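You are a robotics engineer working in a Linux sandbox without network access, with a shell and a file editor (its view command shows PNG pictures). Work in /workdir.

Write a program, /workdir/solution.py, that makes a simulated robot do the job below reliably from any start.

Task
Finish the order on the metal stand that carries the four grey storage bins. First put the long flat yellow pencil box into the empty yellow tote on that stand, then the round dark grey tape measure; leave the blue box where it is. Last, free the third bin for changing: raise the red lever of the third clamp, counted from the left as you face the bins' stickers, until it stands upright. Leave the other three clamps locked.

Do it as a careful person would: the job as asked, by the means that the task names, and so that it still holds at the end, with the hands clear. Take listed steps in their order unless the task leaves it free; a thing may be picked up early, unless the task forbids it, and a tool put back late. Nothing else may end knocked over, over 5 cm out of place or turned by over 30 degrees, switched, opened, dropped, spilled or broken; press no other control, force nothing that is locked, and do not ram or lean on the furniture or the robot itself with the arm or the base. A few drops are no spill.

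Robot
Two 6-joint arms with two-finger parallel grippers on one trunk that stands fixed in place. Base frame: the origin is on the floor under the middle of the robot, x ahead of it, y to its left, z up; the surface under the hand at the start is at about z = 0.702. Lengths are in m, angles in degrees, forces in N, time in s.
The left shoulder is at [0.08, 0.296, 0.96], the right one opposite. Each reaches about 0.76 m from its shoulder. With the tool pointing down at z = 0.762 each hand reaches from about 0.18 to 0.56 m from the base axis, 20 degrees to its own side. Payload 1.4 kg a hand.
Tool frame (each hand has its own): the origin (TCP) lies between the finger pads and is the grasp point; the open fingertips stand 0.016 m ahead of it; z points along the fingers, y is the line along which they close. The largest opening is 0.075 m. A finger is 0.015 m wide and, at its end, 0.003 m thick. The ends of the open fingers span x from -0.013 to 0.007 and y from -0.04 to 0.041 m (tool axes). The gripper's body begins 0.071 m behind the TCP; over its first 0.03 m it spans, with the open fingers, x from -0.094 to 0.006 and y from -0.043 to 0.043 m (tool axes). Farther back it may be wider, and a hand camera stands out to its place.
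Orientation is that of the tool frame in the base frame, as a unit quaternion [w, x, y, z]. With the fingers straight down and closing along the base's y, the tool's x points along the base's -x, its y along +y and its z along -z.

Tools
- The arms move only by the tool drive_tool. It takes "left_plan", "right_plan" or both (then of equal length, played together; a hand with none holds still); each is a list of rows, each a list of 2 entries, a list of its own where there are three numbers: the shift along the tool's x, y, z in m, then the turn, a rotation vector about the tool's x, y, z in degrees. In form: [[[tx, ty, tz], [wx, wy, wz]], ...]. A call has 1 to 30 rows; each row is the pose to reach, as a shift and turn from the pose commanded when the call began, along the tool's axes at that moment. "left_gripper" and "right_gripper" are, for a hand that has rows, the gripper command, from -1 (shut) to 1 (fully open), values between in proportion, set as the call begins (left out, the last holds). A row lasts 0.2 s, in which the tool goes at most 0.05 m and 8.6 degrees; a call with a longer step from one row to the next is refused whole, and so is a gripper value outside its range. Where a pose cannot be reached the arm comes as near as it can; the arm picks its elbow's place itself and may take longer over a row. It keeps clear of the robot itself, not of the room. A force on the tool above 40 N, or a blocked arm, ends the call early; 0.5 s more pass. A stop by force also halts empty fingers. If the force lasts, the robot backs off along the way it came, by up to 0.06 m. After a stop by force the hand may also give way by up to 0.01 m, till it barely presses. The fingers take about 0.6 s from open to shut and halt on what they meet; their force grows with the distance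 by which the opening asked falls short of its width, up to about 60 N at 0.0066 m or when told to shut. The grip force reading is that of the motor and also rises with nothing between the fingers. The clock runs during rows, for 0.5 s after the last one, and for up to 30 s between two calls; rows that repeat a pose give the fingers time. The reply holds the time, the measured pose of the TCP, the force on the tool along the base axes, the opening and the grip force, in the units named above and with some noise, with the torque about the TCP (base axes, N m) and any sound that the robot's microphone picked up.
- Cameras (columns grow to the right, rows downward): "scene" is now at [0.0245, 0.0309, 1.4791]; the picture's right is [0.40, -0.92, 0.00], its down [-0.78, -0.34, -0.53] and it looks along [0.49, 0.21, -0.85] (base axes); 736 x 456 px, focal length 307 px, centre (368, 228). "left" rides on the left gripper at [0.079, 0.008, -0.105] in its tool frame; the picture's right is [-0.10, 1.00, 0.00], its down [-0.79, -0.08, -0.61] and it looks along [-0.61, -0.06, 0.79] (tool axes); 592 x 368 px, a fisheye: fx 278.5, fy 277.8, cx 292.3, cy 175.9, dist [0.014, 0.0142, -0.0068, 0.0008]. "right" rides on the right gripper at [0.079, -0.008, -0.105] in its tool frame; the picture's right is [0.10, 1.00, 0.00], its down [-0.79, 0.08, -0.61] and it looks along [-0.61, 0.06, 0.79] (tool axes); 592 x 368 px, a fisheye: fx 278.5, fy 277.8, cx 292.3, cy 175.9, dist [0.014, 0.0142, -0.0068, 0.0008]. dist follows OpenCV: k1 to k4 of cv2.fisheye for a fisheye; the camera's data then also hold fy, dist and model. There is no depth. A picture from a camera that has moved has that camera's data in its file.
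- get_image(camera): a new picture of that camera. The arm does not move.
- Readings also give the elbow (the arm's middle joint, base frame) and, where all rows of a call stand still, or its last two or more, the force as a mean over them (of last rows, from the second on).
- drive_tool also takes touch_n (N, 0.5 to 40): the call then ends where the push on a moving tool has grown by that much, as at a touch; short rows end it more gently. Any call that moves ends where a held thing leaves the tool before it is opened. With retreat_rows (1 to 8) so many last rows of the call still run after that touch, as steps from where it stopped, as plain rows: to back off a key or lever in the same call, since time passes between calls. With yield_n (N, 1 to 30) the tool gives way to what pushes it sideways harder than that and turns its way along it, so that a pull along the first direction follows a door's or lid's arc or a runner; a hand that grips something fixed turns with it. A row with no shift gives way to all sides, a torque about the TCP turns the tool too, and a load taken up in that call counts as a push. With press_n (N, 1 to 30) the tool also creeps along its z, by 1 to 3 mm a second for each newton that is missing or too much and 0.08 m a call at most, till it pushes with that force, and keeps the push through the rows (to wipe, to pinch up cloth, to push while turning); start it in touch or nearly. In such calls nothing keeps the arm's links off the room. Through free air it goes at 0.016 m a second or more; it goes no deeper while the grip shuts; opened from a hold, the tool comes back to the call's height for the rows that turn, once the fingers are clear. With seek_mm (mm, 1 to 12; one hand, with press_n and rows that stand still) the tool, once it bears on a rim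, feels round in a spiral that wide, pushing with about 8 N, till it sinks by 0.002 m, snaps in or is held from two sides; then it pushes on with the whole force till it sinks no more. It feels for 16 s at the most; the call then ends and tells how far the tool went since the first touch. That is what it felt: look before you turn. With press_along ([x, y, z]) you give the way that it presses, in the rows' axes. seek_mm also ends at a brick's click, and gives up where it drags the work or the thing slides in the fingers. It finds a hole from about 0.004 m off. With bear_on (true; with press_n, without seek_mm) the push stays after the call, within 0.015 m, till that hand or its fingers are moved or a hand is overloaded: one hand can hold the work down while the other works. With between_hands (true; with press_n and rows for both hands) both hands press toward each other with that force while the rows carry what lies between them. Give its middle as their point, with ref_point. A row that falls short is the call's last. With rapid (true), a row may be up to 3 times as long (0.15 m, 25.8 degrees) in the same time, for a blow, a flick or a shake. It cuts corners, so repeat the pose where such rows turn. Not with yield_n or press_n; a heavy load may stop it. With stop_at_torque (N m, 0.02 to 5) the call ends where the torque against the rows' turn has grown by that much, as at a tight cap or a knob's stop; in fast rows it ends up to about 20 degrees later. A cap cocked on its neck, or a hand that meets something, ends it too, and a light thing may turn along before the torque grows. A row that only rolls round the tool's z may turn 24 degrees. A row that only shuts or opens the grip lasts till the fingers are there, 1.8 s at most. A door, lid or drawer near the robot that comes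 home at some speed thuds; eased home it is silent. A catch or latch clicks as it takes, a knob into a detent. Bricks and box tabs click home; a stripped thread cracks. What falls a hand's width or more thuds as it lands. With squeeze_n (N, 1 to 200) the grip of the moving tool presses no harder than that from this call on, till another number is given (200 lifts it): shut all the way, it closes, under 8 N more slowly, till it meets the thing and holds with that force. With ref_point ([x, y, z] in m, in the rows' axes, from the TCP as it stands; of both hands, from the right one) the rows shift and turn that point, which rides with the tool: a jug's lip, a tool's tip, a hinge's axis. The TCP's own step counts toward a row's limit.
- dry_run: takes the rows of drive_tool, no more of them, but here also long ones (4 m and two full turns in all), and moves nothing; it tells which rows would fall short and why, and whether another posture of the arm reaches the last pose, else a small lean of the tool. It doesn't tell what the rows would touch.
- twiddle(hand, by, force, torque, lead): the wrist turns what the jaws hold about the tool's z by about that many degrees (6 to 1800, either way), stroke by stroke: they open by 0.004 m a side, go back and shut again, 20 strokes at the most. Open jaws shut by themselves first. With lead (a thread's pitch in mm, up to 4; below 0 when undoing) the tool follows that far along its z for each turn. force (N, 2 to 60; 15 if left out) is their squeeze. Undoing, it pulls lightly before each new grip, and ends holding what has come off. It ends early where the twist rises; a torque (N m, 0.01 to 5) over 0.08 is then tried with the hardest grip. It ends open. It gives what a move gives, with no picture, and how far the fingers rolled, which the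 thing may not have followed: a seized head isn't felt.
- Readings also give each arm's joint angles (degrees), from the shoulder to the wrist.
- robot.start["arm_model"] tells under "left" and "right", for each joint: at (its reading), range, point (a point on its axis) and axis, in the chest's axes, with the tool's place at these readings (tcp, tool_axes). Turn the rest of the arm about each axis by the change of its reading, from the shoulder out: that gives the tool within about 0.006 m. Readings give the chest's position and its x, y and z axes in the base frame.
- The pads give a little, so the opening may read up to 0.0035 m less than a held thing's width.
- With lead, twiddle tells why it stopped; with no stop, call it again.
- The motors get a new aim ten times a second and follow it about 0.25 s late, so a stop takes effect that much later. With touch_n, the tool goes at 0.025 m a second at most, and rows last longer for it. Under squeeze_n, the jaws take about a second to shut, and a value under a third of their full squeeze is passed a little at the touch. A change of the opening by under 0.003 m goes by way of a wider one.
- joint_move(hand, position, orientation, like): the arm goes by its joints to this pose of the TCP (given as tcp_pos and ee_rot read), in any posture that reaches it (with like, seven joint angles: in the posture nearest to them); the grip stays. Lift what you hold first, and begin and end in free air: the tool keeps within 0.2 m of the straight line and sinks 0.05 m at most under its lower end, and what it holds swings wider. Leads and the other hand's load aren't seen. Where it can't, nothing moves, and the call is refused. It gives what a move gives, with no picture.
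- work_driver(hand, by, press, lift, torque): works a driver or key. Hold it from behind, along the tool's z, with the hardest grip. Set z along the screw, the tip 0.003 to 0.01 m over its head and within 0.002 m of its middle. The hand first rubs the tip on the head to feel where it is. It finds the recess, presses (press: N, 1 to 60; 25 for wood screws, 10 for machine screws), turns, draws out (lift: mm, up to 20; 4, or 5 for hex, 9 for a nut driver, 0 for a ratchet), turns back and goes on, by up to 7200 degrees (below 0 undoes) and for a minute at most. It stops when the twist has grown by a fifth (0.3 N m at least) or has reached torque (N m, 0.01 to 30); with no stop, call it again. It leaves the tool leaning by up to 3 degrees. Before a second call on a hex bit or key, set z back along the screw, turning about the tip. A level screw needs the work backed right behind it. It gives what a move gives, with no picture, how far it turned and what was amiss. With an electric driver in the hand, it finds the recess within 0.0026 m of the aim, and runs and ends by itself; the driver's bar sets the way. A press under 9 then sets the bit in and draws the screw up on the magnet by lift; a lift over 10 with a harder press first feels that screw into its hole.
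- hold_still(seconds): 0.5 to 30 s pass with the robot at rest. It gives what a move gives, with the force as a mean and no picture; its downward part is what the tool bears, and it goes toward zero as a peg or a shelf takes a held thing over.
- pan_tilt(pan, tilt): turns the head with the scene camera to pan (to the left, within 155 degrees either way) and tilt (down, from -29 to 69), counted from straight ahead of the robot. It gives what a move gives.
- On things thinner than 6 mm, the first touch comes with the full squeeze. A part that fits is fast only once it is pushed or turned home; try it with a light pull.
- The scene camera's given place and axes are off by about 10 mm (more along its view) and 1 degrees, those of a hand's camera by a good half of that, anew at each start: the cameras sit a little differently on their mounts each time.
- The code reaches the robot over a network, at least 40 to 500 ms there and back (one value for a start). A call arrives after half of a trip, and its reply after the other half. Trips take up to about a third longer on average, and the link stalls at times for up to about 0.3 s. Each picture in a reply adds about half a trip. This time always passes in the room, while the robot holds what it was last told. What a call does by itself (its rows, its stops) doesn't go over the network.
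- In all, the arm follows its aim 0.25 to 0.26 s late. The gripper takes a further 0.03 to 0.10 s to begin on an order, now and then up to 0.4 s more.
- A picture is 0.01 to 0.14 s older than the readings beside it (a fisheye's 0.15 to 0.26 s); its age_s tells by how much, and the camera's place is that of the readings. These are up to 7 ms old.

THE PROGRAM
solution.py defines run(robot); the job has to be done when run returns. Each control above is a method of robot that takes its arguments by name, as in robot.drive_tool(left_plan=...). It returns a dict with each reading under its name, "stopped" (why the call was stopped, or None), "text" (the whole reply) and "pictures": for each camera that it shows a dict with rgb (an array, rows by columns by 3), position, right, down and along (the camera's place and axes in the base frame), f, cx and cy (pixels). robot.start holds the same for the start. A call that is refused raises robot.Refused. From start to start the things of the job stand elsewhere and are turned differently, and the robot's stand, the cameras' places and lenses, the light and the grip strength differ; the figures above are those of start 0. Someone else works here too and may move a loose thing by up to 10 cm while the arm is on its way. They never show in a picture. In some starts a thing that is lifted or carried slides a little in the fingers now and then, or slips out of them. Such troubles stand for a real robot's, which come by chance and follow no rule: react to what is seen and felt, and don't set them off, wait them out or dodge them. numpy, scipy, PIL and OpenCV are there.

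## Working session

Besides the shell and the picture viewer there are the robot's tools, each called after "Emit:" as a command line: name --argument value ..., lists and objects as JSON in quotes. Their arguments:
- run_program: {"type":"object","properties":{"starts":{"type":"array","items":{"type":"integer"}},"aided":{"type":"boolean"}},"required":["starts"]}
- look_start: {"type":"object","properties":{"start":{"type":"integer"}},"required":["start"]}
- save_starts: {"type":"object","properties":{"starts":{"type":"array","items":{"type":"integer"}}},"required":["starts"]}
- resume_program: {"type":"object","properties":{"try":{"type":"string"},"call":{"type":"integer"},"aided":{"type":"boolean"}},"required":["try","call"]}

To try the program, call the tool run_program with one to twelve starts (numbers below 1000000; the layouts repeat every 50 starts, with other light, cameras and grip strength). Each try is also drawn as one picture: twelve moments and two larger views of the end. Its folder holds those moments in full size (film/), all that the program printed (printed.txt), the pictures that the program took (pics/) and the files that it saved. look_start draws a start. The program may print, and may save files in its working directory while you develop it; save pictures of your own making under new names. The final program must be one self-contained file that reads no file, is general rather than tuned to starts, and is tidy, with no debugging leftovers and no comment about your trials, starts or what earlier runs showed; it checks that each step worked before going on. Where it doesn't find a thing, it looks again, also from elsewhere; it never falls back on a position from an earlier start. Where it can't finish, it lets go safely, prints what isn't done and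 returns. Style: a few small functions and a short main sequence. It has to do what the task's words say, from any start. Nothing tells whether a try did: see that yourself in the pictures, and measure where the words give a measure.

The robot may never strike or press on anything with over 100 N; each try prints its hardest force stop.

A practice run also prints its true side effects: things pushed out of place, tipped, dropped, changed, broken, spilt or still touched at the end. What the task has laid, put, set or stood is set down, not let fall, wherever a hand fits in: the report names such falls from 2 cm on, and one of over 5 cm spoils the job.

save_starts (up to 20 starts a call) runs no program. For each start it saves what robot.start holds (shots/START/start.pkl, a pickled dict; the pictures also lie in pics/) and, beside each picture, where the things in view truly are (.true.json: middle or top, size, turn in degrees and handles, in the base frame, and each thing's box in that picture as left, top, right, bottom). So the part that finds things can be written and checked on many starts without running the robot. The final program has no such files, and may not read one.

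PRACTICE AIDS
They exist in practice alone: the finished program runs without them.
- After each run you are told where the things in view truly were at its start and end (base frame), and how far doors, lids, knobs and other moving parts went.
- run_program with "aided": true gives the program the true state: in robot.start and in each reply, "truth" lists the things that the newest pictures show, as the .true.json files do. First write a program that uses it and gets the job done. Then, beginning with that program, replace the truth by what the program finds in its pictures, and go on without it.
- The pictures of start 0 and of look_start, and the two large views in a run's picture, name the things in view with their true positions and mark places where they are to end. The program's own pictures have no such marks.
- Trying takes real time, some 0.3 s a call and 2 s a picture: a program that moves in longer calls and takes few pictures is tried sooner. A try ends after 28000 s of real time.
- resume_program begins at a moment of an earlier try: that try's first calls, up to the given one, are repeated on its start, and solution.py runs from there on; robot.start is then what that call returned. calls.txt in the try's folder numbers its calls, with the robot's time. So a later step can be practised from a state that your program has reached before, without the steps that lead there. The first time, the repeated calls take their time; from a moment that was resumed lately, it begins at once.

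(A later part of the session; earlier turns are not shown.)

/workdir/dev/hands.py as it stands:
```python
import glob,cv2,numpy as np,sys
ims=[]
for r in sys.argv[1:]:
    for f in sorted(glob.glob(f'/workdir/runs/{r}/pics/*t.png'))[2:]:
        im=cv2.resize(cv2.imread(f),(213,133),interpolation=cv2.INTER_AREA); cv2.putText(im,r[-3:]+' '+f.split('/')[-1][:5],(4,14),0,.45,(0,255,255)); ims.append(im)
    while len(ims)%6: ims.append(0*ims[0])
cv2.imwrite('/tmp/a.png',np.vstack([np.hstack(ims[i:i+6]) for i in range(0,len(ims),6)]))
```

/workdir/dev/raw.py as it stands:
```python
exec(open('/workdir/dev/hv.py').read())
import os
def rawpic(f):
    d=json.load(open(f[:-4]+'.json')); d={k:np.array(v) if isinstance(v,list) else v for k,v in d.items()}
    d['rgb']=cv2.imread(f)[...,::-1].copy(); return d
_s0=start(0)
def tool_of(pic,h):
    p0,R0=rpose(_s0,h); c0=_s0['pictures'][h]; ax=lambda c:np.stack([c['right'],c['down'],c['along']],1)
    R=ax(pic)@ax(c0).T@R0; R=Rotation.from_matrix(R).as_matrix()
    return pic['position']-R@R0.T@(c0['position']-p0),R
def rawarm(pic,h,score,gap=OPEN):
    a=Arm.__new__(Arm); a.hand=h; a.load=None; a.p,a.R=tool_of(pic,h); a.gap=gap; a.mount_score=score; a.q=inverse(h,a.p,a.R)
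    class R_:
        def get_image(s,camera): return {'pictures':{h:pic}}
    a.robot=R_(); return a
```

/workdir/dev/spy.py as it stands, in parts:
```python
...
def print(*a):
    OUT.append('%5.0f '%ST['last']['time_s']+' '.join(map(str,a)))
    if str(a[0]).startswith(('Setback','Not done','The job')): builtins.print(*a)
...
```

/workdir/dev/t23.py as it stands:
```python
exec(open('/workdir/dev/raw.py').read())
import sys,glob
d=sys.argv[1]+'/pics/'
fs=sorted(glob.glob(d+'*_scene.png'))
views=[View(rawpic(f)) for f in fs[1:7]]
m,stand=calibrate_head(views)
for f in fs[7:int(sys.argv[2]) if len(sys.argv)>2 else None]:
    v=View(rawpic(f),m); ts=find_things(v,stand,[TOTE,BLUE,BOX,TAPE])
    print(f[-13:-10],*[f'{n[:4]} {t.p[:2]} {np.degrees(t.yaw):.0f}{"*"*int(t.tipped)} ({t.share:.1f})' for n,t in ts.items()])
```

Emit:
run_program --starts '[389,390,391,392,393,395,396,397,398,399]'

```text
start 389: the program ran to its end; ended at 266 s after 151 calls; force stops 0; side effects: none; picture: runs/073_start389/film.png
truly, at the start (base frame, m): pencil box middle [0.612, -0.129, 0.714], turned -179.0 degrees; spare tote middle [0.536, 0.311, 0.822], turned -171.0 degrees; tape measure middle [0.463, 0.009, 0.735], turned 90.0 degrees; third clamp lever middle [0.69, -0.072, 0.743], turned to -0.0 degrees (shut 0.0, open 100.0); stationery box middle [0.52, -0.297, 0.724], turned -90.0 degrees; second clamp tip middle [0.841, 0.404, 0.73], slid to 0.002 (shut 0.0, open 0.005); fourth clamp lever middle [0.69, -0.556, 0.743], turned to -0.0 degrees (shut 0.0, open 100.0)
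truly, at the end (base frame, m): pencil box middle [0.516, 0.288, 0.718], turned 115.0 degrees; spare tote middle [0.536, 0.311, 0.822], turned -171.0 degrees; tape measure middle [0.573, 0.372, 0.739], turned 70.0 degrees; third clamp lever middle [0.773, -0.072, 0.788], turned to 99.1 degrees (shut 0.0, open 100.0)
truly, parts that move: third clamp lever turns from 0 (shut) to 100 (open) degrees: -0 at the start, -0 to 99.1 on the way, 99.1 at the end; second clamp tip slides from 0 (shut) to 5 (open) mm: 2 at the start, 2 to 2 on the way, 2 at the end; fourth clamp lever turns from 0 (shut) to 100 (open) degrees: -0 at the start, -0 to -0 on the way, -0 at the end; third clamp tip slides from 0 (shut) to 5 (open) mm: 2 at the start, -0 to 2 on the way, -0 at the end; third clamp plunger slides from -1 (shut) to 24 (open) mm: 0.4 at the start, 0.4 to 21.7 on the way, 21.7 at the end
The job is done.

start 390: the program ran to its end; ended at 272 s after 154 calls; force stops 0; side effects: none; picture: runs/073_start390/film.png
truly, at the start (base frame, m): pencil box middle [0.575, -0.305, 0.714], turned 91.0 degrees; spare tote middle [0.474, 0.129, 0.822], turned 88.0 degrees; tape measure middle [0.464, -0.172, 0.735], turned 2.0 degrees; third clamp lever middle [0.64, -0.072, 0.743], turned to -0.0 degrees (shut 0.0, open 100.0); stationery box middle [0.47, -0.435, 0.724], turned -90.0 degrees; second clamp lever middle [0.64, 0.404, 0.743], turned to -0.0 degrees (shut 0.0, open 100.0); fourth clamp lever middle [0.64, -0.556, 0.743], turned to -0.0 degrees (shut 0.0, open 100.0); third clamp plunger middle [0.747, -0.072, 0.73], slid to 0.0004 (shut -0.001, open 0.024)
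truly, at the end (base frame, m): pencil box middle [0.491, 0.096, 0.718], turned 18.0 degrees; spare tote middle [0.474, 0.13, 0.822], turned 89.0 degrees; tape measure middle [0.394, 0.183, 0.739], turned 148.0 degrees; third clamp lever middle [0.723, -0.072, 0.788], turned to 99.1 degrees (shut 0.0, open 100.0)
truly, parts that move: third clamp lever turns from 0 (shut) to 100 (open) degrees: -0 at the start, -0 to 99.1 on the way, 99.1 at the end; second clamp lever turns from 0 (shut) to 100 (open) degrees: -0 at the start, -0 to -0 on the way, -0 at the end; fourth clamp lever turns from 0 (shut) to 100 (open) degrees: -0 at the start, -0 to -0 on the way, -0 at the end; third clamp plunger slides from -1 (shut) to 24 (open) mm: 0.4 at the start, 0.4 to 21.7 on the way, 21.7 at the end; fourth clamp plunger slides from -1 (shut) to 24 (open) mm: 0.4 at the start, 0.4 to 0.4 on the way, 0.4 at the end; third clamp tip slides from 0 (shut) to 5 (open) mm: 2 at the start, -0 to 2 on the way, -0 at the end; fourth clamp tip slides from 0 (shut) to 5 (open) mm: 2 at the start, 2 to 2 on the way, 2 at the end; second clamp plunger slides from -1 (shut) to 24 (open) mm: 0.4 at the start, 0.4 to 0.4 on the way, 0.4 at the end
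The job is done.

start 391: the program ran to its end; ended at 301 s after 160 calls; force stops 1, the hardest at 40 N; side effects: none; picture: runs/073_start391/film.png
truly, at the start (base frame, m): pencil box middle [0.397, -0.218, 0.714], turned -156.0 degrees; spare tote middle [0.471, 0.105, 0.822], turned -81.0 degrees; tape measure middle [0.377, -0.101, 0.735], turned 58.0 degrees; third clamp lever middle [0.59, -0.072, 0.743], turned to -0.0 degrees (shut 0.0, open 100.0); stationery box middle [0.372, -0.37, 0.724], turned -90.0 degrees; second clamp lever middle [0.59, 0.404, 0.743], turned to -0.0 degrees (shut 0.0, open 100.0); fourth clamp lever middle [0.59, -0.556, 0.743], turned to -0.0 degrees (shut 0.0, open 100.0); second clamp plunger middle [0.697, 0.404, 0.73], slid to 0.0004 (shut -0.001, open 0.024); second clamp tip middle [0.741, 0.404, 0.73], slid to 0.002 (shut 0.0, open 0.005); third clamp plunger middle [0.697, -0.072, 0.73], slid to 0.0004 (shut -0.001, open 0.024); fourth clamp plunger middle [0.697, -0.556, 0.73], slid to 0.0004 (shut -0.001, open 0.024); third clamp tip middle [0.741, -0.072, 0.73], slid to 0.002 (shut 0.0, open 0.005)
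truly, at the end (base frame, m): pencil box middle [0.493, 0.095, 0.718], turned -155.0 degrees; spare tote middle [0.471, 0.105, 0.822], turned -81.0 degrees; tape measure middle [0.383, 0.141, 0.739], turned 160.0 degrees; third clamp lever middle [0.673, -0.072, 0.788], turned to 99.1 degrees (shut 0.0, open 100.0)
truly, parts that move: third clamp lever turns from 0 (shut) to 100 (open) degrees: -0 at the start, -0 to 99.1 on the way, 99.1 at the end; second clamp lever turns from 0 (shut) to 100 (open) degrees: -0 at the start, -0 to -0 on the way, -0 at the end; fourth clamp lever turns from 0 (shut) to 100 (open) degrees: -0 at the start, -0 to -0 on the way, -0 at the end; second clamp plunger slides from -1 (shut) to 24 (open) mm: 0.4 at the start, 0.4 to 0.4 on the way, 0.4 at the end; second clamp tip slides from 0 (shut) to 5 (open) mm: 2 at the start, 2 to 2 on the way, 2 at the end; third clamp plunger slides from -1 (shut) to 24 (open) mm: 0.4 at the start, 0.4 to 21.7 on the way, 21.7 at the end; fourth clamp plunger slides from -1 (shut) to 24 (open) mm: 0.4 at the start, 0.4 to 0.4 on the way, 0.4 at the end; third clamp tip slides from 0 (shut) to 5 (open) mm: 2 at the start, -0 to 2 on the way, -0 at the end
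Setback: stopped in row 4 (right hand): the force on the tool passed its limit at 40 N (the readings are from after the stop); the commanded pose is now the measured one
Setback: the tape measure slipped out of the fingers
The job is done.

start 392: the program ran to its end; ended at 234 s after 155 calls; force stops 0; side effects: none; picture: runs/073_start392/film.png
truly, at the start (base frame, m): pencil box middle [0.503, -0.191, 0.714], turned 88.0 degrees; spare tote middle [0.475, 0.168, 0.822], turned -180.0 degrees; tape measure middle [0.368, -0.212, 0.735], turned -64.0 degrees; third clamp lever middle [0.64, -0.122, 0.743], turned to -0.0 degrees (shut 0.0, open 100.0); stationery box middle [0.425, -0.42, 0.724], turned -90.0 degrees; fourth clamp lever middle [0.64, -0.606, 0.743], turned to -0.0 degrees (shut 0.0, open 100.0); third clamp plunger middle [0.747, -0.122, 0.73], slid to 0.0004 (shut -0.001, open 0.024)
truly, at the end (base frame, m): pencil box middle [0.473, 0.153, 0.718], turned -75.0 degrees; spare tote middle [0.479, 0.167, 0.822], turned -180.0 degrees; tape measure middle [0.435, 0.07, 0.739], turned -90.0 degrees; third clamp lever middle [0.723, -0.122, 0.787], turned to 99.2 degrees (shut 0.0, open 100.0)
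truly, parts that move: third clamp lever turns from 0 (shut) to 100 (open) degrees: -0 at the start, -0 to 99.2 on the way, 99.2 at the end; fourth clamp lever turns from 0 (shut) to 100 (open) degrees: -0 at the start, -0 to -0 on the way, -0 at the end; third clamp plunger slides from -1 (shut) to 24 (open) mm: 0.4 at the start, 0.4 to 21.7 on the way, 21.7 at the end; third clamp tip slides from 0 (shut) to 5 (open) mm: 2 at the start, -0 to 2 on the way, -0 at the end
The job is done.

start 393: the program ran to its end; ended at 293 s after 191 calls; force stops 0; side effects: none; picture: runs/073_start393/film.png
truly, at the start (base frame, m): pencil box middle [0.44, -0.257, 0.714], turned -157.0 degrees; spare tote middle [0.544, 0.211, 0.822], turned 71.0 degrees; tape measure middle [0.386, -0.105, 0.735], turned 124.0 degrees; third clamp lever middle [0.64, -0.122, 0.743], turned to -0.0 degrees (shut 0.0, open 100.0); stationery box middle [0.408, -0.42, 0.724], turned -90.0 degrees; second clamp lever middle [0.64, 0.354, 0.743], turned to -0.0 degrees (shut 0.0, open 100.0); fourth clamp lever middle [0.64, -0.606, 0.743], turned to -0.0 degrees (shut 0.0, open 100.0); third clamp plunger middle [0.747, -0.122, 0.73], slid to 0.0004 (shut -0.001, open 0.024)
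truly, at the end (base frame, m): pencil box middle [0.533, 0.199, 0.718], turned 171.0 degrees; spare tote middle [0.544, 0.211, 0.822], turned 71.0 degrees; tape measure middle [0.463, 0.285, 0.739], turned -69.0 degrees; third clamp lever middle [0.723, -0.122, 0.787], turned to 99.2 degrees (shut 0.0, open 100.0)
truly, parts that move: third clamp lever turns from 0 (shut) to 100 (open) degrees: -0 at the start, -0 to 99.2 on the way, 99.2 at the end; second clamp lever turns from 0 (shut) to 100 (open) degrees: -0 at the start, -0 to -0 on the way, -0 at the end; fourth clamp lever turns from 0 (shut) to 100 (open) degrees: -0 at the start, -0 to -0 on the way, -0 at the end; third clamp plunger slides from -1 (shut) to 24 (open) mm: 0.4 at the start, 0.4 to 21.8 on the way, 21.8 at the end; third clamp tip slides from 0 (shut) to 5 (open) mm: 2 at the start, -0 to 2 on the way, -0 at the end
The job is done.

start 395: the program ran to its end; ended at 222 s after 131 calls; force stops 0; side effects: none; picture: runs/073_start395/film.png
truly, at the start (base frame, m): pencil box middle [0.347, -0.3, 0.714], turned -16.0 degrees; spare tote middle [0.491, 0.13, 0.822], turned 8.0 degrees; tape measure middle [0.353, -0.122, 0.735], turned -82.0 degrees; third clamp lever middle [0.59, -0.122, 0.743], turned to -0.0 degrees (shut 0.0, open 100.0); stationery box middle [0.379, -0.42, 0.724], turned -90.0 degrees; second clamp lever middle [0.59, 0.354, 0.743], turned to -0.0 degrees (shut 0.0, open 100.0); second clamp plunger middle [0.697, 0.354, 0.73], slid to 0.0004 (shut -0.001, open 0.024); second clamp tip middle [0.741, 0.354, 0.73], slid to 0.002 (shut 0.0, open 0.005); third clamp plunger middle [0.697, -0.122, 0.73], slid to 0.0004 (shut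 -0.001, open 0.024); fourth clamp lever middle [0.59, -0.606, 0.743], turned to -0.0 degrees (shut 0.0, open 100.0); third clamp tip middle [0.741, -0.122, 0.73], slid to 0.002 (shut 0.0, open 0.005)
truly, at the end (base frame, m): pencil box middle [0.499, 0.129, 0.718], turned 68.0 degrees; spare tote middle [0.491, 0.13, 0.822], turned 8.0 degrees; tape measure middle [0.447, 0.196, 0.739], turned 86.0 degrees; third clamp lever middle [0.673, -0.122, 0.788], turned to 99.1 degrees (shut 0.0, open 100.0); stationery box middle [0.379, -0.42, 0.724], turned -90.0 degrees
truly, parts that move: third clamp lever turns from 0 (shut) to 100 (open) degrees: -0 at the start, -0 to 99.1 on the way, 99.1 at the end; second clamp lever turns from 0 (shut) to 100 (open) degrees: -0 at the start, -0 to -0 on the way, -0 at the end; second clamp plunger slides from -1 (shut) to 24 (open) mm: 0.4 at the start, 0.4 to 0.4 on the way, 0.4 at the end; second clamp tip slides from 0 (shut) to 5 (open) mm: 2 at the start, 2 to 2 on the way, 2 at the end; third clamp plunger slides from -1 (shut) to 24 (open) mm: 0.4 at the start, 0.4 to 21.7 on the way, 21.7 at the end; fourth clamp lever turns from 0 (shut) to 100 (open) degrees: -0 at the start, -0 to -0 on the way, -0 at the end; third clamp tip slides from 0 (shut) to 5 (open) mm: 2 at the start, -0 to 2 on the way, -0 at the end; fourth clamp tip slides from 0 (shut) to 5 (open) mm: 2 at the start, 2 to 2 on the way, 2 at the end
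Setback: the pencil box slipped out of the fingers
The job is done.

start 396: the program ran to its end; ended at 221 s after 118 calls; force stops 0; side effects: none; picture: runs/073_start396/film.png
truly, at the start (base frame, m): pencil box middle [0.383, -0.164, 0.714], turned 6.0 degrees; spare tote middle [0.501, 0.243, 0.822], turned -109.0 degrees; tape measure middle [0.31, 0.021, 0.735], turned 168.0 degrees; third clamp lever middle [0.59, -0.072, 0.743], turned to -0.0 degrees (shut 0.0, open 100.0); stationery box middle [0.42, -0.333, 0.724], turned -90.0 degrees; fourth clamp lever middle [0.59, -0.556, 0.743], turned to -0.0 degrees (shut 0.0, open 100.0); third clamp plunger middle [0.697, -0.072, 0.73], slid to 0.0004 (shut -0.001, open 0.024); fourth clamp plunger middle [0.697, -0.556, 0.73], slid to 0.0004 (shut -0.001, open 0.024); third clamp tip middle [0.741, -0.072, 0.73], slid to 0.002 (shut 0.0, open 0.005)
truly, at the end (base frame, m): pencil box middle [0.525, 0.219, 0.718], turned -4.0 degrees; spare tote middle [0.501, 0.243, 0.822], turned -109.0 degrees; tape measure middle [0.441, 0.292, 0.739], turned 128.0 degrees; third clamp lever middle [0.673, -0.072, 0.787], turned to 99.2 degrees (shut 0.0, open 100.0)
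truly, parts that move: third clamp lever turns from 0 (shut) to 100 (open) degrees: -0 at the start, -0 to 99.2 on the way, 99.2 at the end; fourth clamp lever turns from 0 (shut) to 100 (open) degrees: -0 at the start, -0 to -0 on the way, -0 at the end; third clamp plunger slides from -1 (shut) to 24 (open) mm: 0.4 at the start, 0.4 to 21.8 on the way, 21.8 at the end; fourth clamp plunger slides from -1 (shut) to 24 (open) mm: 0.4 at the start, 0.4 to 0.4 on the way, 0.4 at the end; third clamp tip slides from 0 (shut) to 5 (open) mm: 2 at the start, -0 to 2 on the way, -0 at the end
The job is done.

start 397: the program ran to its end; ended at 238 s after 159 calls; force stops 0; side effects: none; picture: runs/073_start397/film.png
truly, at the start (base frame, m): pencil box middle [0.611, -0.267, 0.714], turned 174.0 degrees; spare tote middle [0.51, 0.21, 0.822], turned 179.0 degrees; tape measure middle [0.525, -0.152, 0.735], turned -102.0 degrees; third clamp lever middle [0.69, -0.022, 0.743], turned to -0.0 degrees (shut 0.0, open 100.0); stationery box middle [0.52, -0.395, 0.724], turned -90.0 degrees
truly, at the end (base frame, m): pencil box middle [0.492, 0.188, 0.718], turned -74.0 degrees; spare tote middle [0.51, 0.21, 0.822], turned 179.0 degrees; tape measure middle [0.535, 0.282, 0.739], turned 61.0 degrees; third clamp lever middle [0.773, -0.022, 0.787], turned to 99.2 degrees (shut 0.0, open 100.0)
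truly, parts that move: third clamp lever turns from 0 (shut) to 100 (open) degrees: -0 at the start, -0 to 99.2 on the way, 99.2 at the end; fourth clamp lever turns from 0 (shut) to 100 (open) degrees: -0 at the start, -0 to -0 on the way, -0 at the end; fourth clamp plunger slides from -1 (shut) to 24 (open) mm: 0.4 at the start, 0.4 to 0.4 on the way, 0.4 at the end; fourth clamp tip slides from 0 (shut) to 5 (open) mm: 2 at the start, 2 to 2 on the way, 2 at the end; third clamp tip slides from 0 (shut) to 5 (open) mm: 2 at the start, -0 to 2 on the way, -0 at the end; third clamp plunger slides from -1 (shut) to 24 (open) mm: 0.4 at the start, 0.4 to 21.8 on the way, 21.8 at the end
The job is done.

start 398: the program ran to its end; ended at 170 s after 111 calls; force stops 0; side effects: none; picture: runs/073_start398/film.png
truly, at the start (base frame, m): pencil box middle [0.411, -0.367, 0.714], turned -175.0 degrees; spare tote middle [0.448, 0.081, 0.822], turned -32.0 degrees; tape measure middle [0.395, -0.245, 0.735], turned 156.0 degrees; third clamp lever middle [0.59, -0.072, 0.743], turned to -0.0 degrees (shut 0.0, open 100.0); stationery box middle [0.42, -0.471, 0.724], turned -90.0 degrees; second clamp lever middle [0.59, 0.404, 0.743], turned to -0.0 degrees (shut 0.0, open 100.0); fourth clamp lever middle [0.59, -0.556, 0.743], turned to -0.0 degrees (shut 0.0, open 100.0); second clamp plunger middle [0.697, 0.404, 0.73], slid to 0.0004 (shut -0.001, open 0.024); second clamp tip middle [0.741, 0.404, 0.73], slid to 0.002 (shut 0.0, open 0.005); third clamp plunger middle [0.697, -0.072, 0.73], slid to 0.0004 (shut -0.001, open 0.024); fourth clamp plunger middle [0.697, -0.556, 0.73], slid to 0.0004 (shut -0.001, open 0.024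); third clamp tip middle [0.741, -0.072, 0.73], slid to 0.002 (shut 0.0, open 0.005)
truly, at the end (base frame, m): pencil box middle [0.476, 0.087, 0.718], turned -105.0 degrees; spare tote middle [0.448, 0.081, 0.822], turned -32.0 degrees; tape measure middle [0.439, -0.037, 0.739], turned -61.0 degrees; third clamp lever middle [0.673, -0.072, 0.787], turned to 99.2 degrees (shut 0.0, open 100.0); stationery box middle [0.42, -0.471, 0.724], turned -90.0 degrees
truly, parts that move: third clamp lever turns from 0 (shut) to 100 (open) degrees: -0 at the start, -0 to 99.2 on the way, 99.2 at the end; second clamp lever turns from 0 (shut) to 100 (open) degrees: -0 at the start, -0 to -0 on the way, -0 at the end; fourth clamp lever turns from 0 (shut) to 100 (open) degrees: -0 at the start, -0 to -0 on the way, -0 at the end; second clamp plunger slides from -1 (shut) to 24 (open) mm: 0.4 at the start, 0.4 to 0.4 on the way, 0.4 at the end; second clamp tip slides from 0 (shut) to 5 (open) mm: 2 at the start, 2 to 2 on the way, 2 at the end; third clamp plunger slides from -1 (shut) to 24 (open) mm: 0.4 at the start, 0.4 to 21.7 on the way, 21.7 at the end; fourth clamp plunger slides from -1 (shut) to 24 (open) mm: 0.4 at the start, 0.4 to 0.4 on the way, 0.4 at the end; third clamp tip slides from 0 (shut) to 5 (open) mm: 2 at the start, -0 to 2 on the way, -0 at the end
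The job is done.

start 399: the program ran to its end; ended at 179 s after 113 calls; force stops 0; side effects: none; picture: runs/073_start399/film.png
truly, at the start (base frame, m): pencil box middle [0.38, -0.262, 0.714], turned 87.0 degrees; spare tote middle [0.427, 0.097, 0.822], turned -154.0 degrees; tape measure middle [0.467, -0.224, 0.735], turned 168.0 degrees; third clamp lever middle [0.59, -0.072, 0.743], turned to -0.0 degrees (shut 0.0, open 100.0); stationery box middle [0.42, -0.458, 0.724], turned -90.0 degrees; fourth clamp lever middle [0.59, -0.556, 0.743], turned to -0.0 degrees (shut 0.0, open 100.0); fourth clamp plunger middle [0.697, -0.556, 0.73], slid to 0.0004 (shut -0.001, open 0.024); third clamp tip middle [0.741, -0.072, 0.73], slid to 0.002 (shut 0.0, open 0.005)
truly, at the end (base frame, m): pencil box middle [0.421, 0.054, 0.718], turned 131.0 degrees; spare tote middle [0.427, 0.097, 0.822], turned -154.0 degrees; tape measure middle [0.417, 0.169, 0.739], turned -96.0 degrees; third clamp lever middle [0.673, -0.072, 0.787], turned to 99.2 degrees (shut 0.0, open 100.0); stationery box middle [0.42, -0.458, 0.724], turned -90.0 degrees
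truly, parts that move: third clamp lever turns from 0 (shut) to 100 (open) degrees: -0 at the start, -0 to 99.2 on the way, 99.2 at the end; fourth clamp lever turns from 0 (shut) to 100 (open) degrees: -0 at the start, -0 to -0 on the way, -0 at the end; fourth clamp plunger slides from -1 (shut) to 24 (open) mm: 0.4 at the start, 0.4 to 0.4 on the way, 0.4 at the end; third clamp tip slides from 0 (shut) to 5 (open) mm: 2 at the start, -0 to 2 on the way, -0 at the end; second clamp lever turns from 0 (shut) to 100 (open) degrees: -0 at the start, -0 to -0 on the way, -0 at the end; second clamp plunger slides from -1 (shut) to 24 (open) mm: 0.4 at the start, 0.4 to 0.4 on the way, 0.4 at the end; fourth clamp tip slides from 0 (shut) to 5 (open) mm: 2 at the start, 2 to 2 on the way, 2 at the end; third clamp plunger slides from -1 (shut) to 24 (open) mm: 0.4 at the start, 0.4 to 21.8 on the way, 21.8 at the end
The job is done.
```

```bash
cd /workdir; head -1 /tmp/s1.txt; grep -v " ok " /tmp/s1.txt | cut -c1-140; grep SPARE /tmp/s1.txt | sed -E 's/\([-0-9.,]*\)//g'; python3 dev/t23.py runs/073_start391 | cut -c1-150; ls runs/073_start391/pics | grep png | tr '\n' ' '; python3 dev/hands.py 073_start391
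```

```text
020 tote [0.467 0.106] -81 (0.7) blue [ 0.373 -0.368] -90 (0.9) penc [ 0.399 -0.217] 23 (0.9) tape [ 0.377 -0.099] 57 (0.8)
043 tote [0.467 0.106] -81 (0.7) blue [ 0.373 -0.368] -90 (0.9) penc [ 0.399 -0.217] 24 (0.9) tape [ 0.377 -0.099] 57 (0.8)
067 tote [0.468 0.106] -81 (0.7) blue [ 0.374 -0.369] -91 (0.8) penc [ 0.412 -0.233] 26 (0.4) tape [ 0.377 -0.099] 57 (0.8)
071 tote [0.467 0.106] -81 (0.6) tape [ 0.377 -0.099] 58 (0.8)
091 tote [0.468 0.106] -81 (0.7) blue [ 0.373 -0.368] -90 (0.9) tape [ 0.377 -0.099] 57 (0.8)
093 tote [0.467 0.106] -81 (0.7) blue [ 0.373 -0.368] -90 (0.9) tape [ 0.377 -0.099] 57 (0.8)
095 tote [0.467 0.106] -81 (0.7) blue [ 0.373 -0.368] -90 (0.9) tape [ 0.377 -0.099] 57 (0.8)
097 tote [0.467 0.106] -81 (0.7) blue [ 0.373 -0.368] -90 (0.9) tape [ 0.377 -0.099] 57 (0.8)
121 tote [0.472 0.107] -82 (0.6) blue [ 0.373 -0.368] -89 (0.8) tape [ 0.314 -0.161] -67 (0.6)
130 tote [0.468 0.106] -81 (0.7) blue [ 0.373 -0.368] -90 (0.9) tape [ 0.374 -0.116] 42 (0.8)
132 tote [0.467 0.106] -81 (0.7) blue [ 0.373 -0.368] -90 (0.9) tape [ 0.374 -0.116] 42 (0.8)
148 tote [0.471 0.107] -82 (0.6) blue [ 0.373 -0.368] -89 (0.7) tape [ 0.34  -0.266] -50 (0.6)
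151 tote [0.467 0.105] -82 (0.5) blue [ 0.373 -0.368] -90 (0.9)
166 tote [0.467 0.106] -81 (0.7) blue [ 0.373 -0.368] -90 (0.9)
168 tote [0.467 0.106] -81 (0.7) blue [ 0.373 -0.368] -90 (0.9)
170 tote [0.468 0.106] -81 (0.7) blue [ 0.373 -0.368] -90 (0.9)
172 tote [0.467 0.106] -81 (0.7) blue [ 0.373 -0.368] -90 (0.9)
000_left.png 000_right.png 000_scene.png 008_scene.png 010_scene.png 012_scene.png 014_scene.png 016_scene.png 018_scene.png 020_scene.png 025_right.png 027_right.png 043_scene.png 048_right.png 050_right.png 067_scene.png 071_scene.png 084_right.png 091_scene.png 093_scene.png 095_scene.png 097_scene.png 102_left.png 105_left.png 121_scene.png 130_scene.png 132_scene.png 137_left.png 139_left.png 148_scene.png 151_scene.png 162_left.png 166_scene.png 168_scene.png 170_scene.png 172_scene.png 175_right.png 185_right.png 
```

View /workdir/runs/073_start391/film.png

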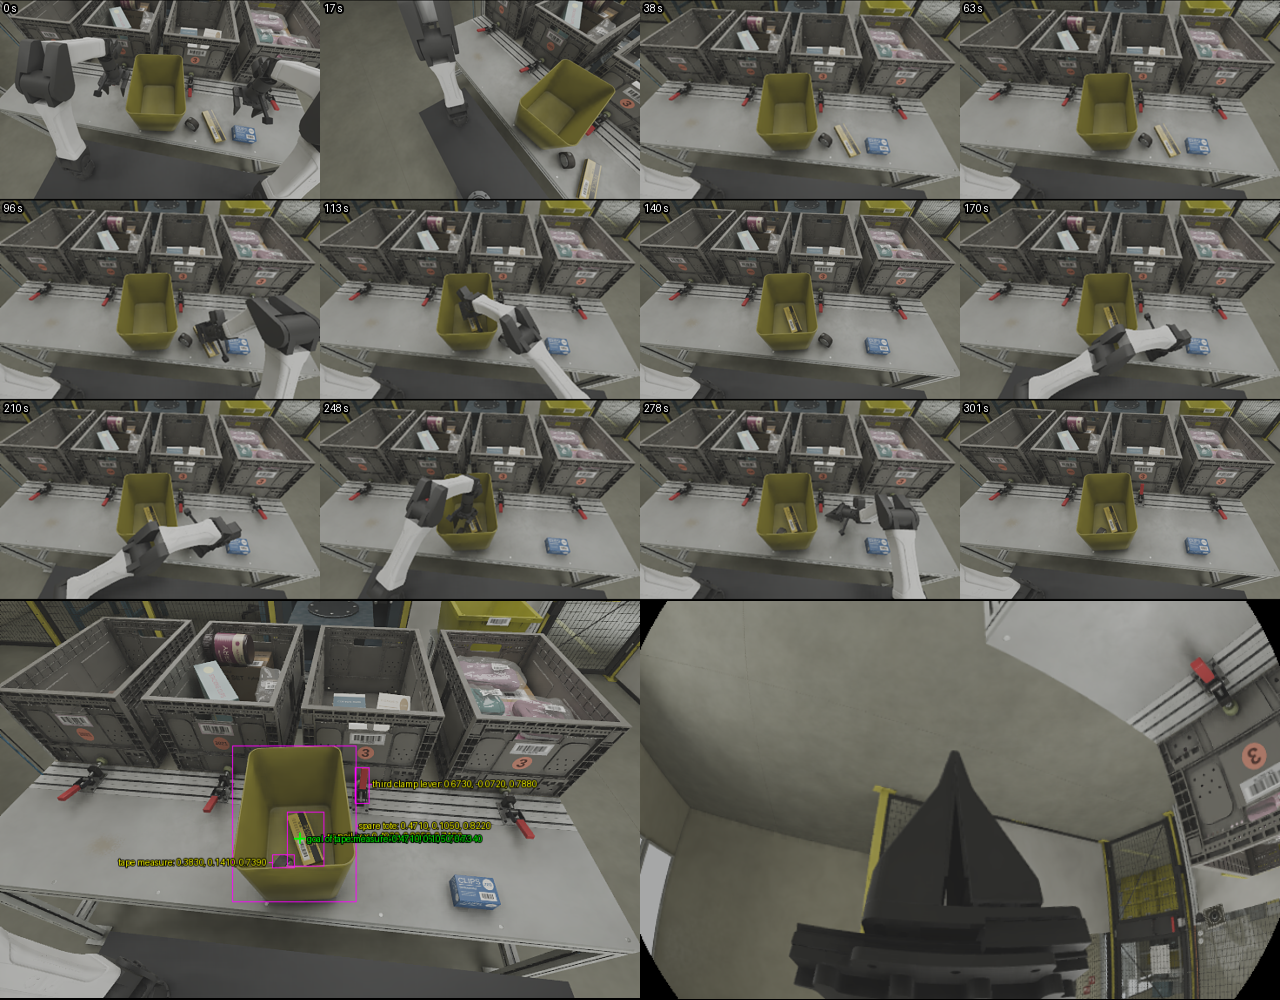

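```bash
cd /workdir && awk '$2>30 && $2<100 {printf "%s:%s:%s  ", $1,$2,substr($4,1,5)}' runs/073_start391/calls.txt; python3 - <<'E'
import cv2,numpy as np,json
d='runs/073_start391/pics/'
ims=[cv2.imread(d+n+'.png') for n in ['025_right','027_right','048_right','050_right']]
cv2.imwrite('/tmp/a.png',np.vstack([np.hstack(ims[i:i+2]) for i in (0,2)]))
E
```

```text
19:37.7:drive  20:42.8:drive  21:43.1:get_i  22:46.2:drive  23:46.5:get_i  24:48.1:drive  25:49.1:drive  26:50.1:drive  27:51.2:drive  28:52.2:drive  29:53.4:drive  30:55.0:drive  31:56.1:drive  32:57.9:drive  33:63.0:drive  34:64.0:joint  35:65.3:pan_t  36:65.7:get_i  37:73.6:drive  38:78.7:drive  39:79.0:get_i  40:82.0:drive  41:82.3:get_i  42:83.9:drive  43:84.9:drive  44:86.0:drive  45:87.0:drive  46:88.1:drive  47:89.1:drive  48:90.8:drive  49:91.8:drive  50:92.8:drive  51:93.9:drive  52:95.7:drive  53:97.8:drive  54:99.1:pan_t  55:99.5:get_i  
```

View /tmp/a.png

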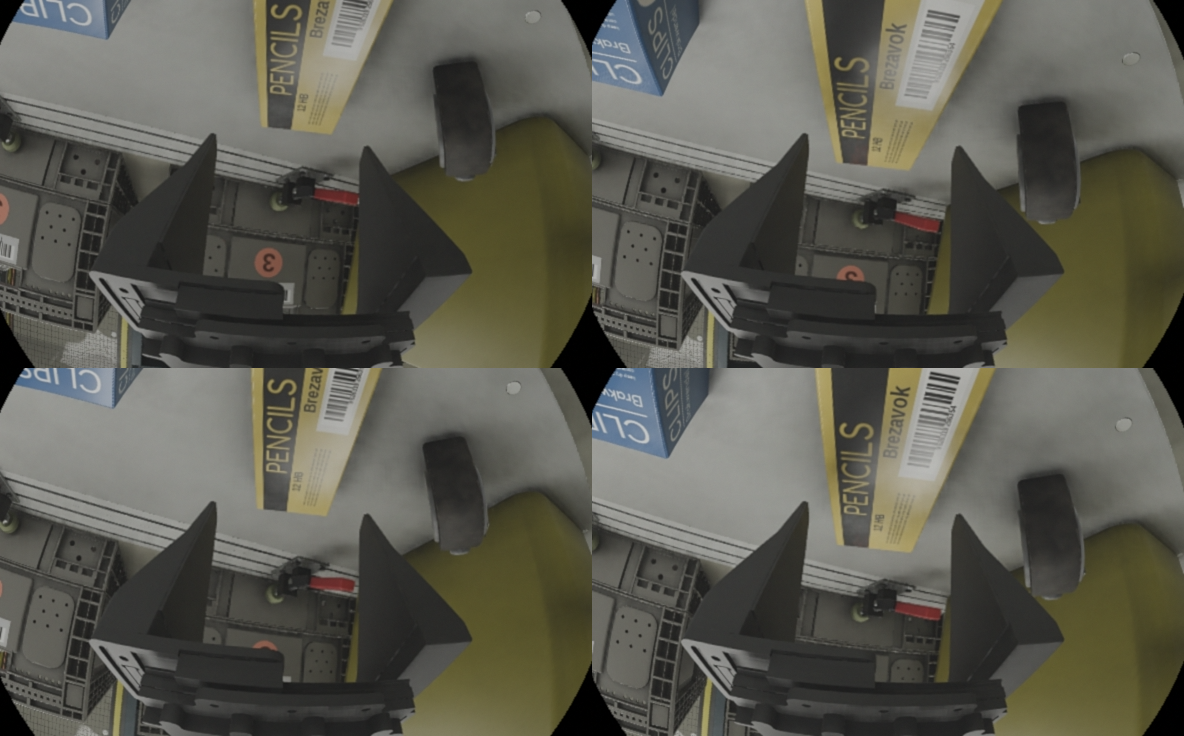

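```bash
cd /workdir && cat src/[a-e]_*.py > solution.py && cat >> solution.py <<'E'

def run(robot):
    s=robot.start
    print([s['right_'+k] for k in ('tcp_pos','ft_force','moment','joint angles','finger_gap')])
    cv2.imwrite('now.png',robot.get_image(camera='right')['pictures']['right']['rgb'][...,::-1])
E
```

```text
(no output)
```

Emit:
resume_program --try "073_start391" --call 29

```text
start 391: the program ran to its end; ended at 54 s after 1 calls; force stops 0; side effects: none; picture: runs/074_start391/film.png
truly, at the start (base frame, m): pencil box middle [0.397, -0.218, 0.714], turned -156.0 degrees; spare tote middle [0.471, 0.105, 0.822], turned -81.0 degrees; tape measure middle [0.377, -0.101, 0.735], turned 58.0 degrees; third clamp lever middle [0.59, -0.072, 0.743], turned to -0.0 degrees (shut 0.0, open 100.0); stationery box middle [0.372, -0.37, 0.724], turned -90.0 degrees; second clamp lever middle [0.59, 0.404, 0.743], turned to -0.0 degrees (shut 0.0, open 100.0); fourth clamp lever middle [0.59, -0.556, 0.743], turned to -0.0 degrees (shut 0.0, open 100.0); second clamp plunger middle [0.697, 0.404, 0.73], slid to 0.0004 (shut -0.001, open 0.024); second clamp tip middle [0.741, 0.404, 0.73], slid to 0.002 (shut 0.0, open 0.005); third clamp plunger middle [0.697, -0.072, 0.73], slid to 0.0004 (shut -0.001, open 0.024); fourth clamp plunger middle [0.697, -0.556, 0.73], slid to 0.0004 (shut -0.001, open 0.024); third clamp tip middle [0.741, -0.072, 0.73], slid to 0.002 (shut 0.0, open 0.005)
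truly, at the end (base frame, m): pencil box middle [0.397, -0.218, 0.714], turned -156.0 degrees; spare tote middle [0.471, 0.105, 0.822], turned -81.0 degrees; tape measure middle [0.377, -0.101, 0.735], turned 58.0 degrees; third clamp lever middle [0.59, -0.072, 0.743], turned to -0.0 degrees (shut 0.0, open 100.0); stationery box middle [0.372, -0.37, 0.724], turned -90.0 degrees; third clamp plunger middle [0.697, -0.072, 0.73], slid to 0.0004 (shut -0.001, open 0.024); third clamp tip middle [0.741, -0.072, 0.73], slid to 0.002 (shut 0.0, open 0.005); fourth clamp lever middle [0.59, -0.556, 0.743], turned to -0.0 degrees (shut 0.0, open 100.0)
truly, parts that move: third clamp lever turns from 0 (shut) to 100 (open) degrees: -0 at the start, -0 to -0 on the way, -0 at the end; second clamp lever turns from 0 (shut) to 100 (open) degrees: -0 at the start, -0 to -0 on the way, -0 at the end; fourth clamp lever turns from 0 (shut) to 100 (open) degrees: -0 at the start, -0 to -0 on the way, -0 at the end; second clamp plunger slides from -1 (shut) to 24 (open) mm: 0.4 at the start, 0.4 to 0.4 on the way, 0.4 at the end; second clamp tip slides from 0 (shut) to 5 (open) mm: 2 at the start, 2 to 2 on the way, 2 at the end; third clamp plunger slides from -1 (shut) to 24 (open) mm: 0.4 at the start, 0.4 to 0.4 on the way, 0.4 at the end; fourth clamp plunger slides from -1 (shut) to 24 (open) mm: 0.4 at the start, 0.4 to 0.4 on the way, 0.4 at the end; third clamp tip slides from 0 (shut) to 5 (open) mm: 2 at the start, 2 to 2 on the way, 2 at the end
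[[0.4005, -0.2126, 0.7355], [3.2, 0.1, 0.3], [0.02, 0.15, -0.01], [12.5, 29.7, 0.0, 140.8, -25.2, 83.6, -8.9], 0.0751]
```

```bash
cd /workdir && cat src/[a-e]_*.py > solution.py; cp runs/074_start391/now.png /tmp/a.png
```

```text
(no output)
```

View /tmp/a.png

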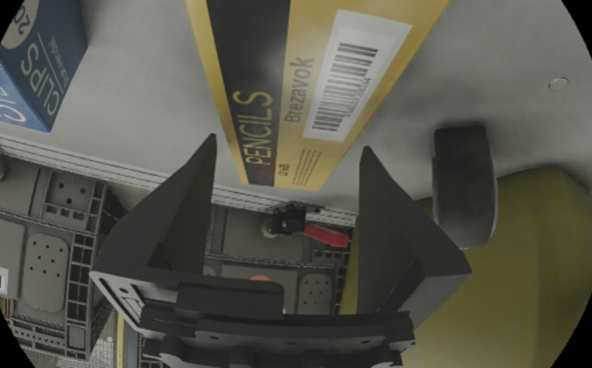

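```bash
cd /workdir && diff solution.py dev/solution_073.py && echo same; head -1 /tmp/s1.txt; grep -v " ok " /tmp/s1.txt | cut -c1-140; grep SPARE /tmp/s1.txt | sed -E 's/\([-0-9.,]*\)//g'
```

```text
same
60 ok of 60
87 ok pr7 pl3 SPARE-0.007 rim99 t*r10 t*l5 rim71 Lr12 0.021 carry0.8t edge 0.09
97 ok pr12 pl4 SPARE-0.011 rim93 tl7 rim106 Lr16 0.012 carry1.0p edge 0.153
100 ok pr10 pl3 SPARE-0.007 rim93 t*l9 rim87 Lr14 0.016 back edge 0.072
```

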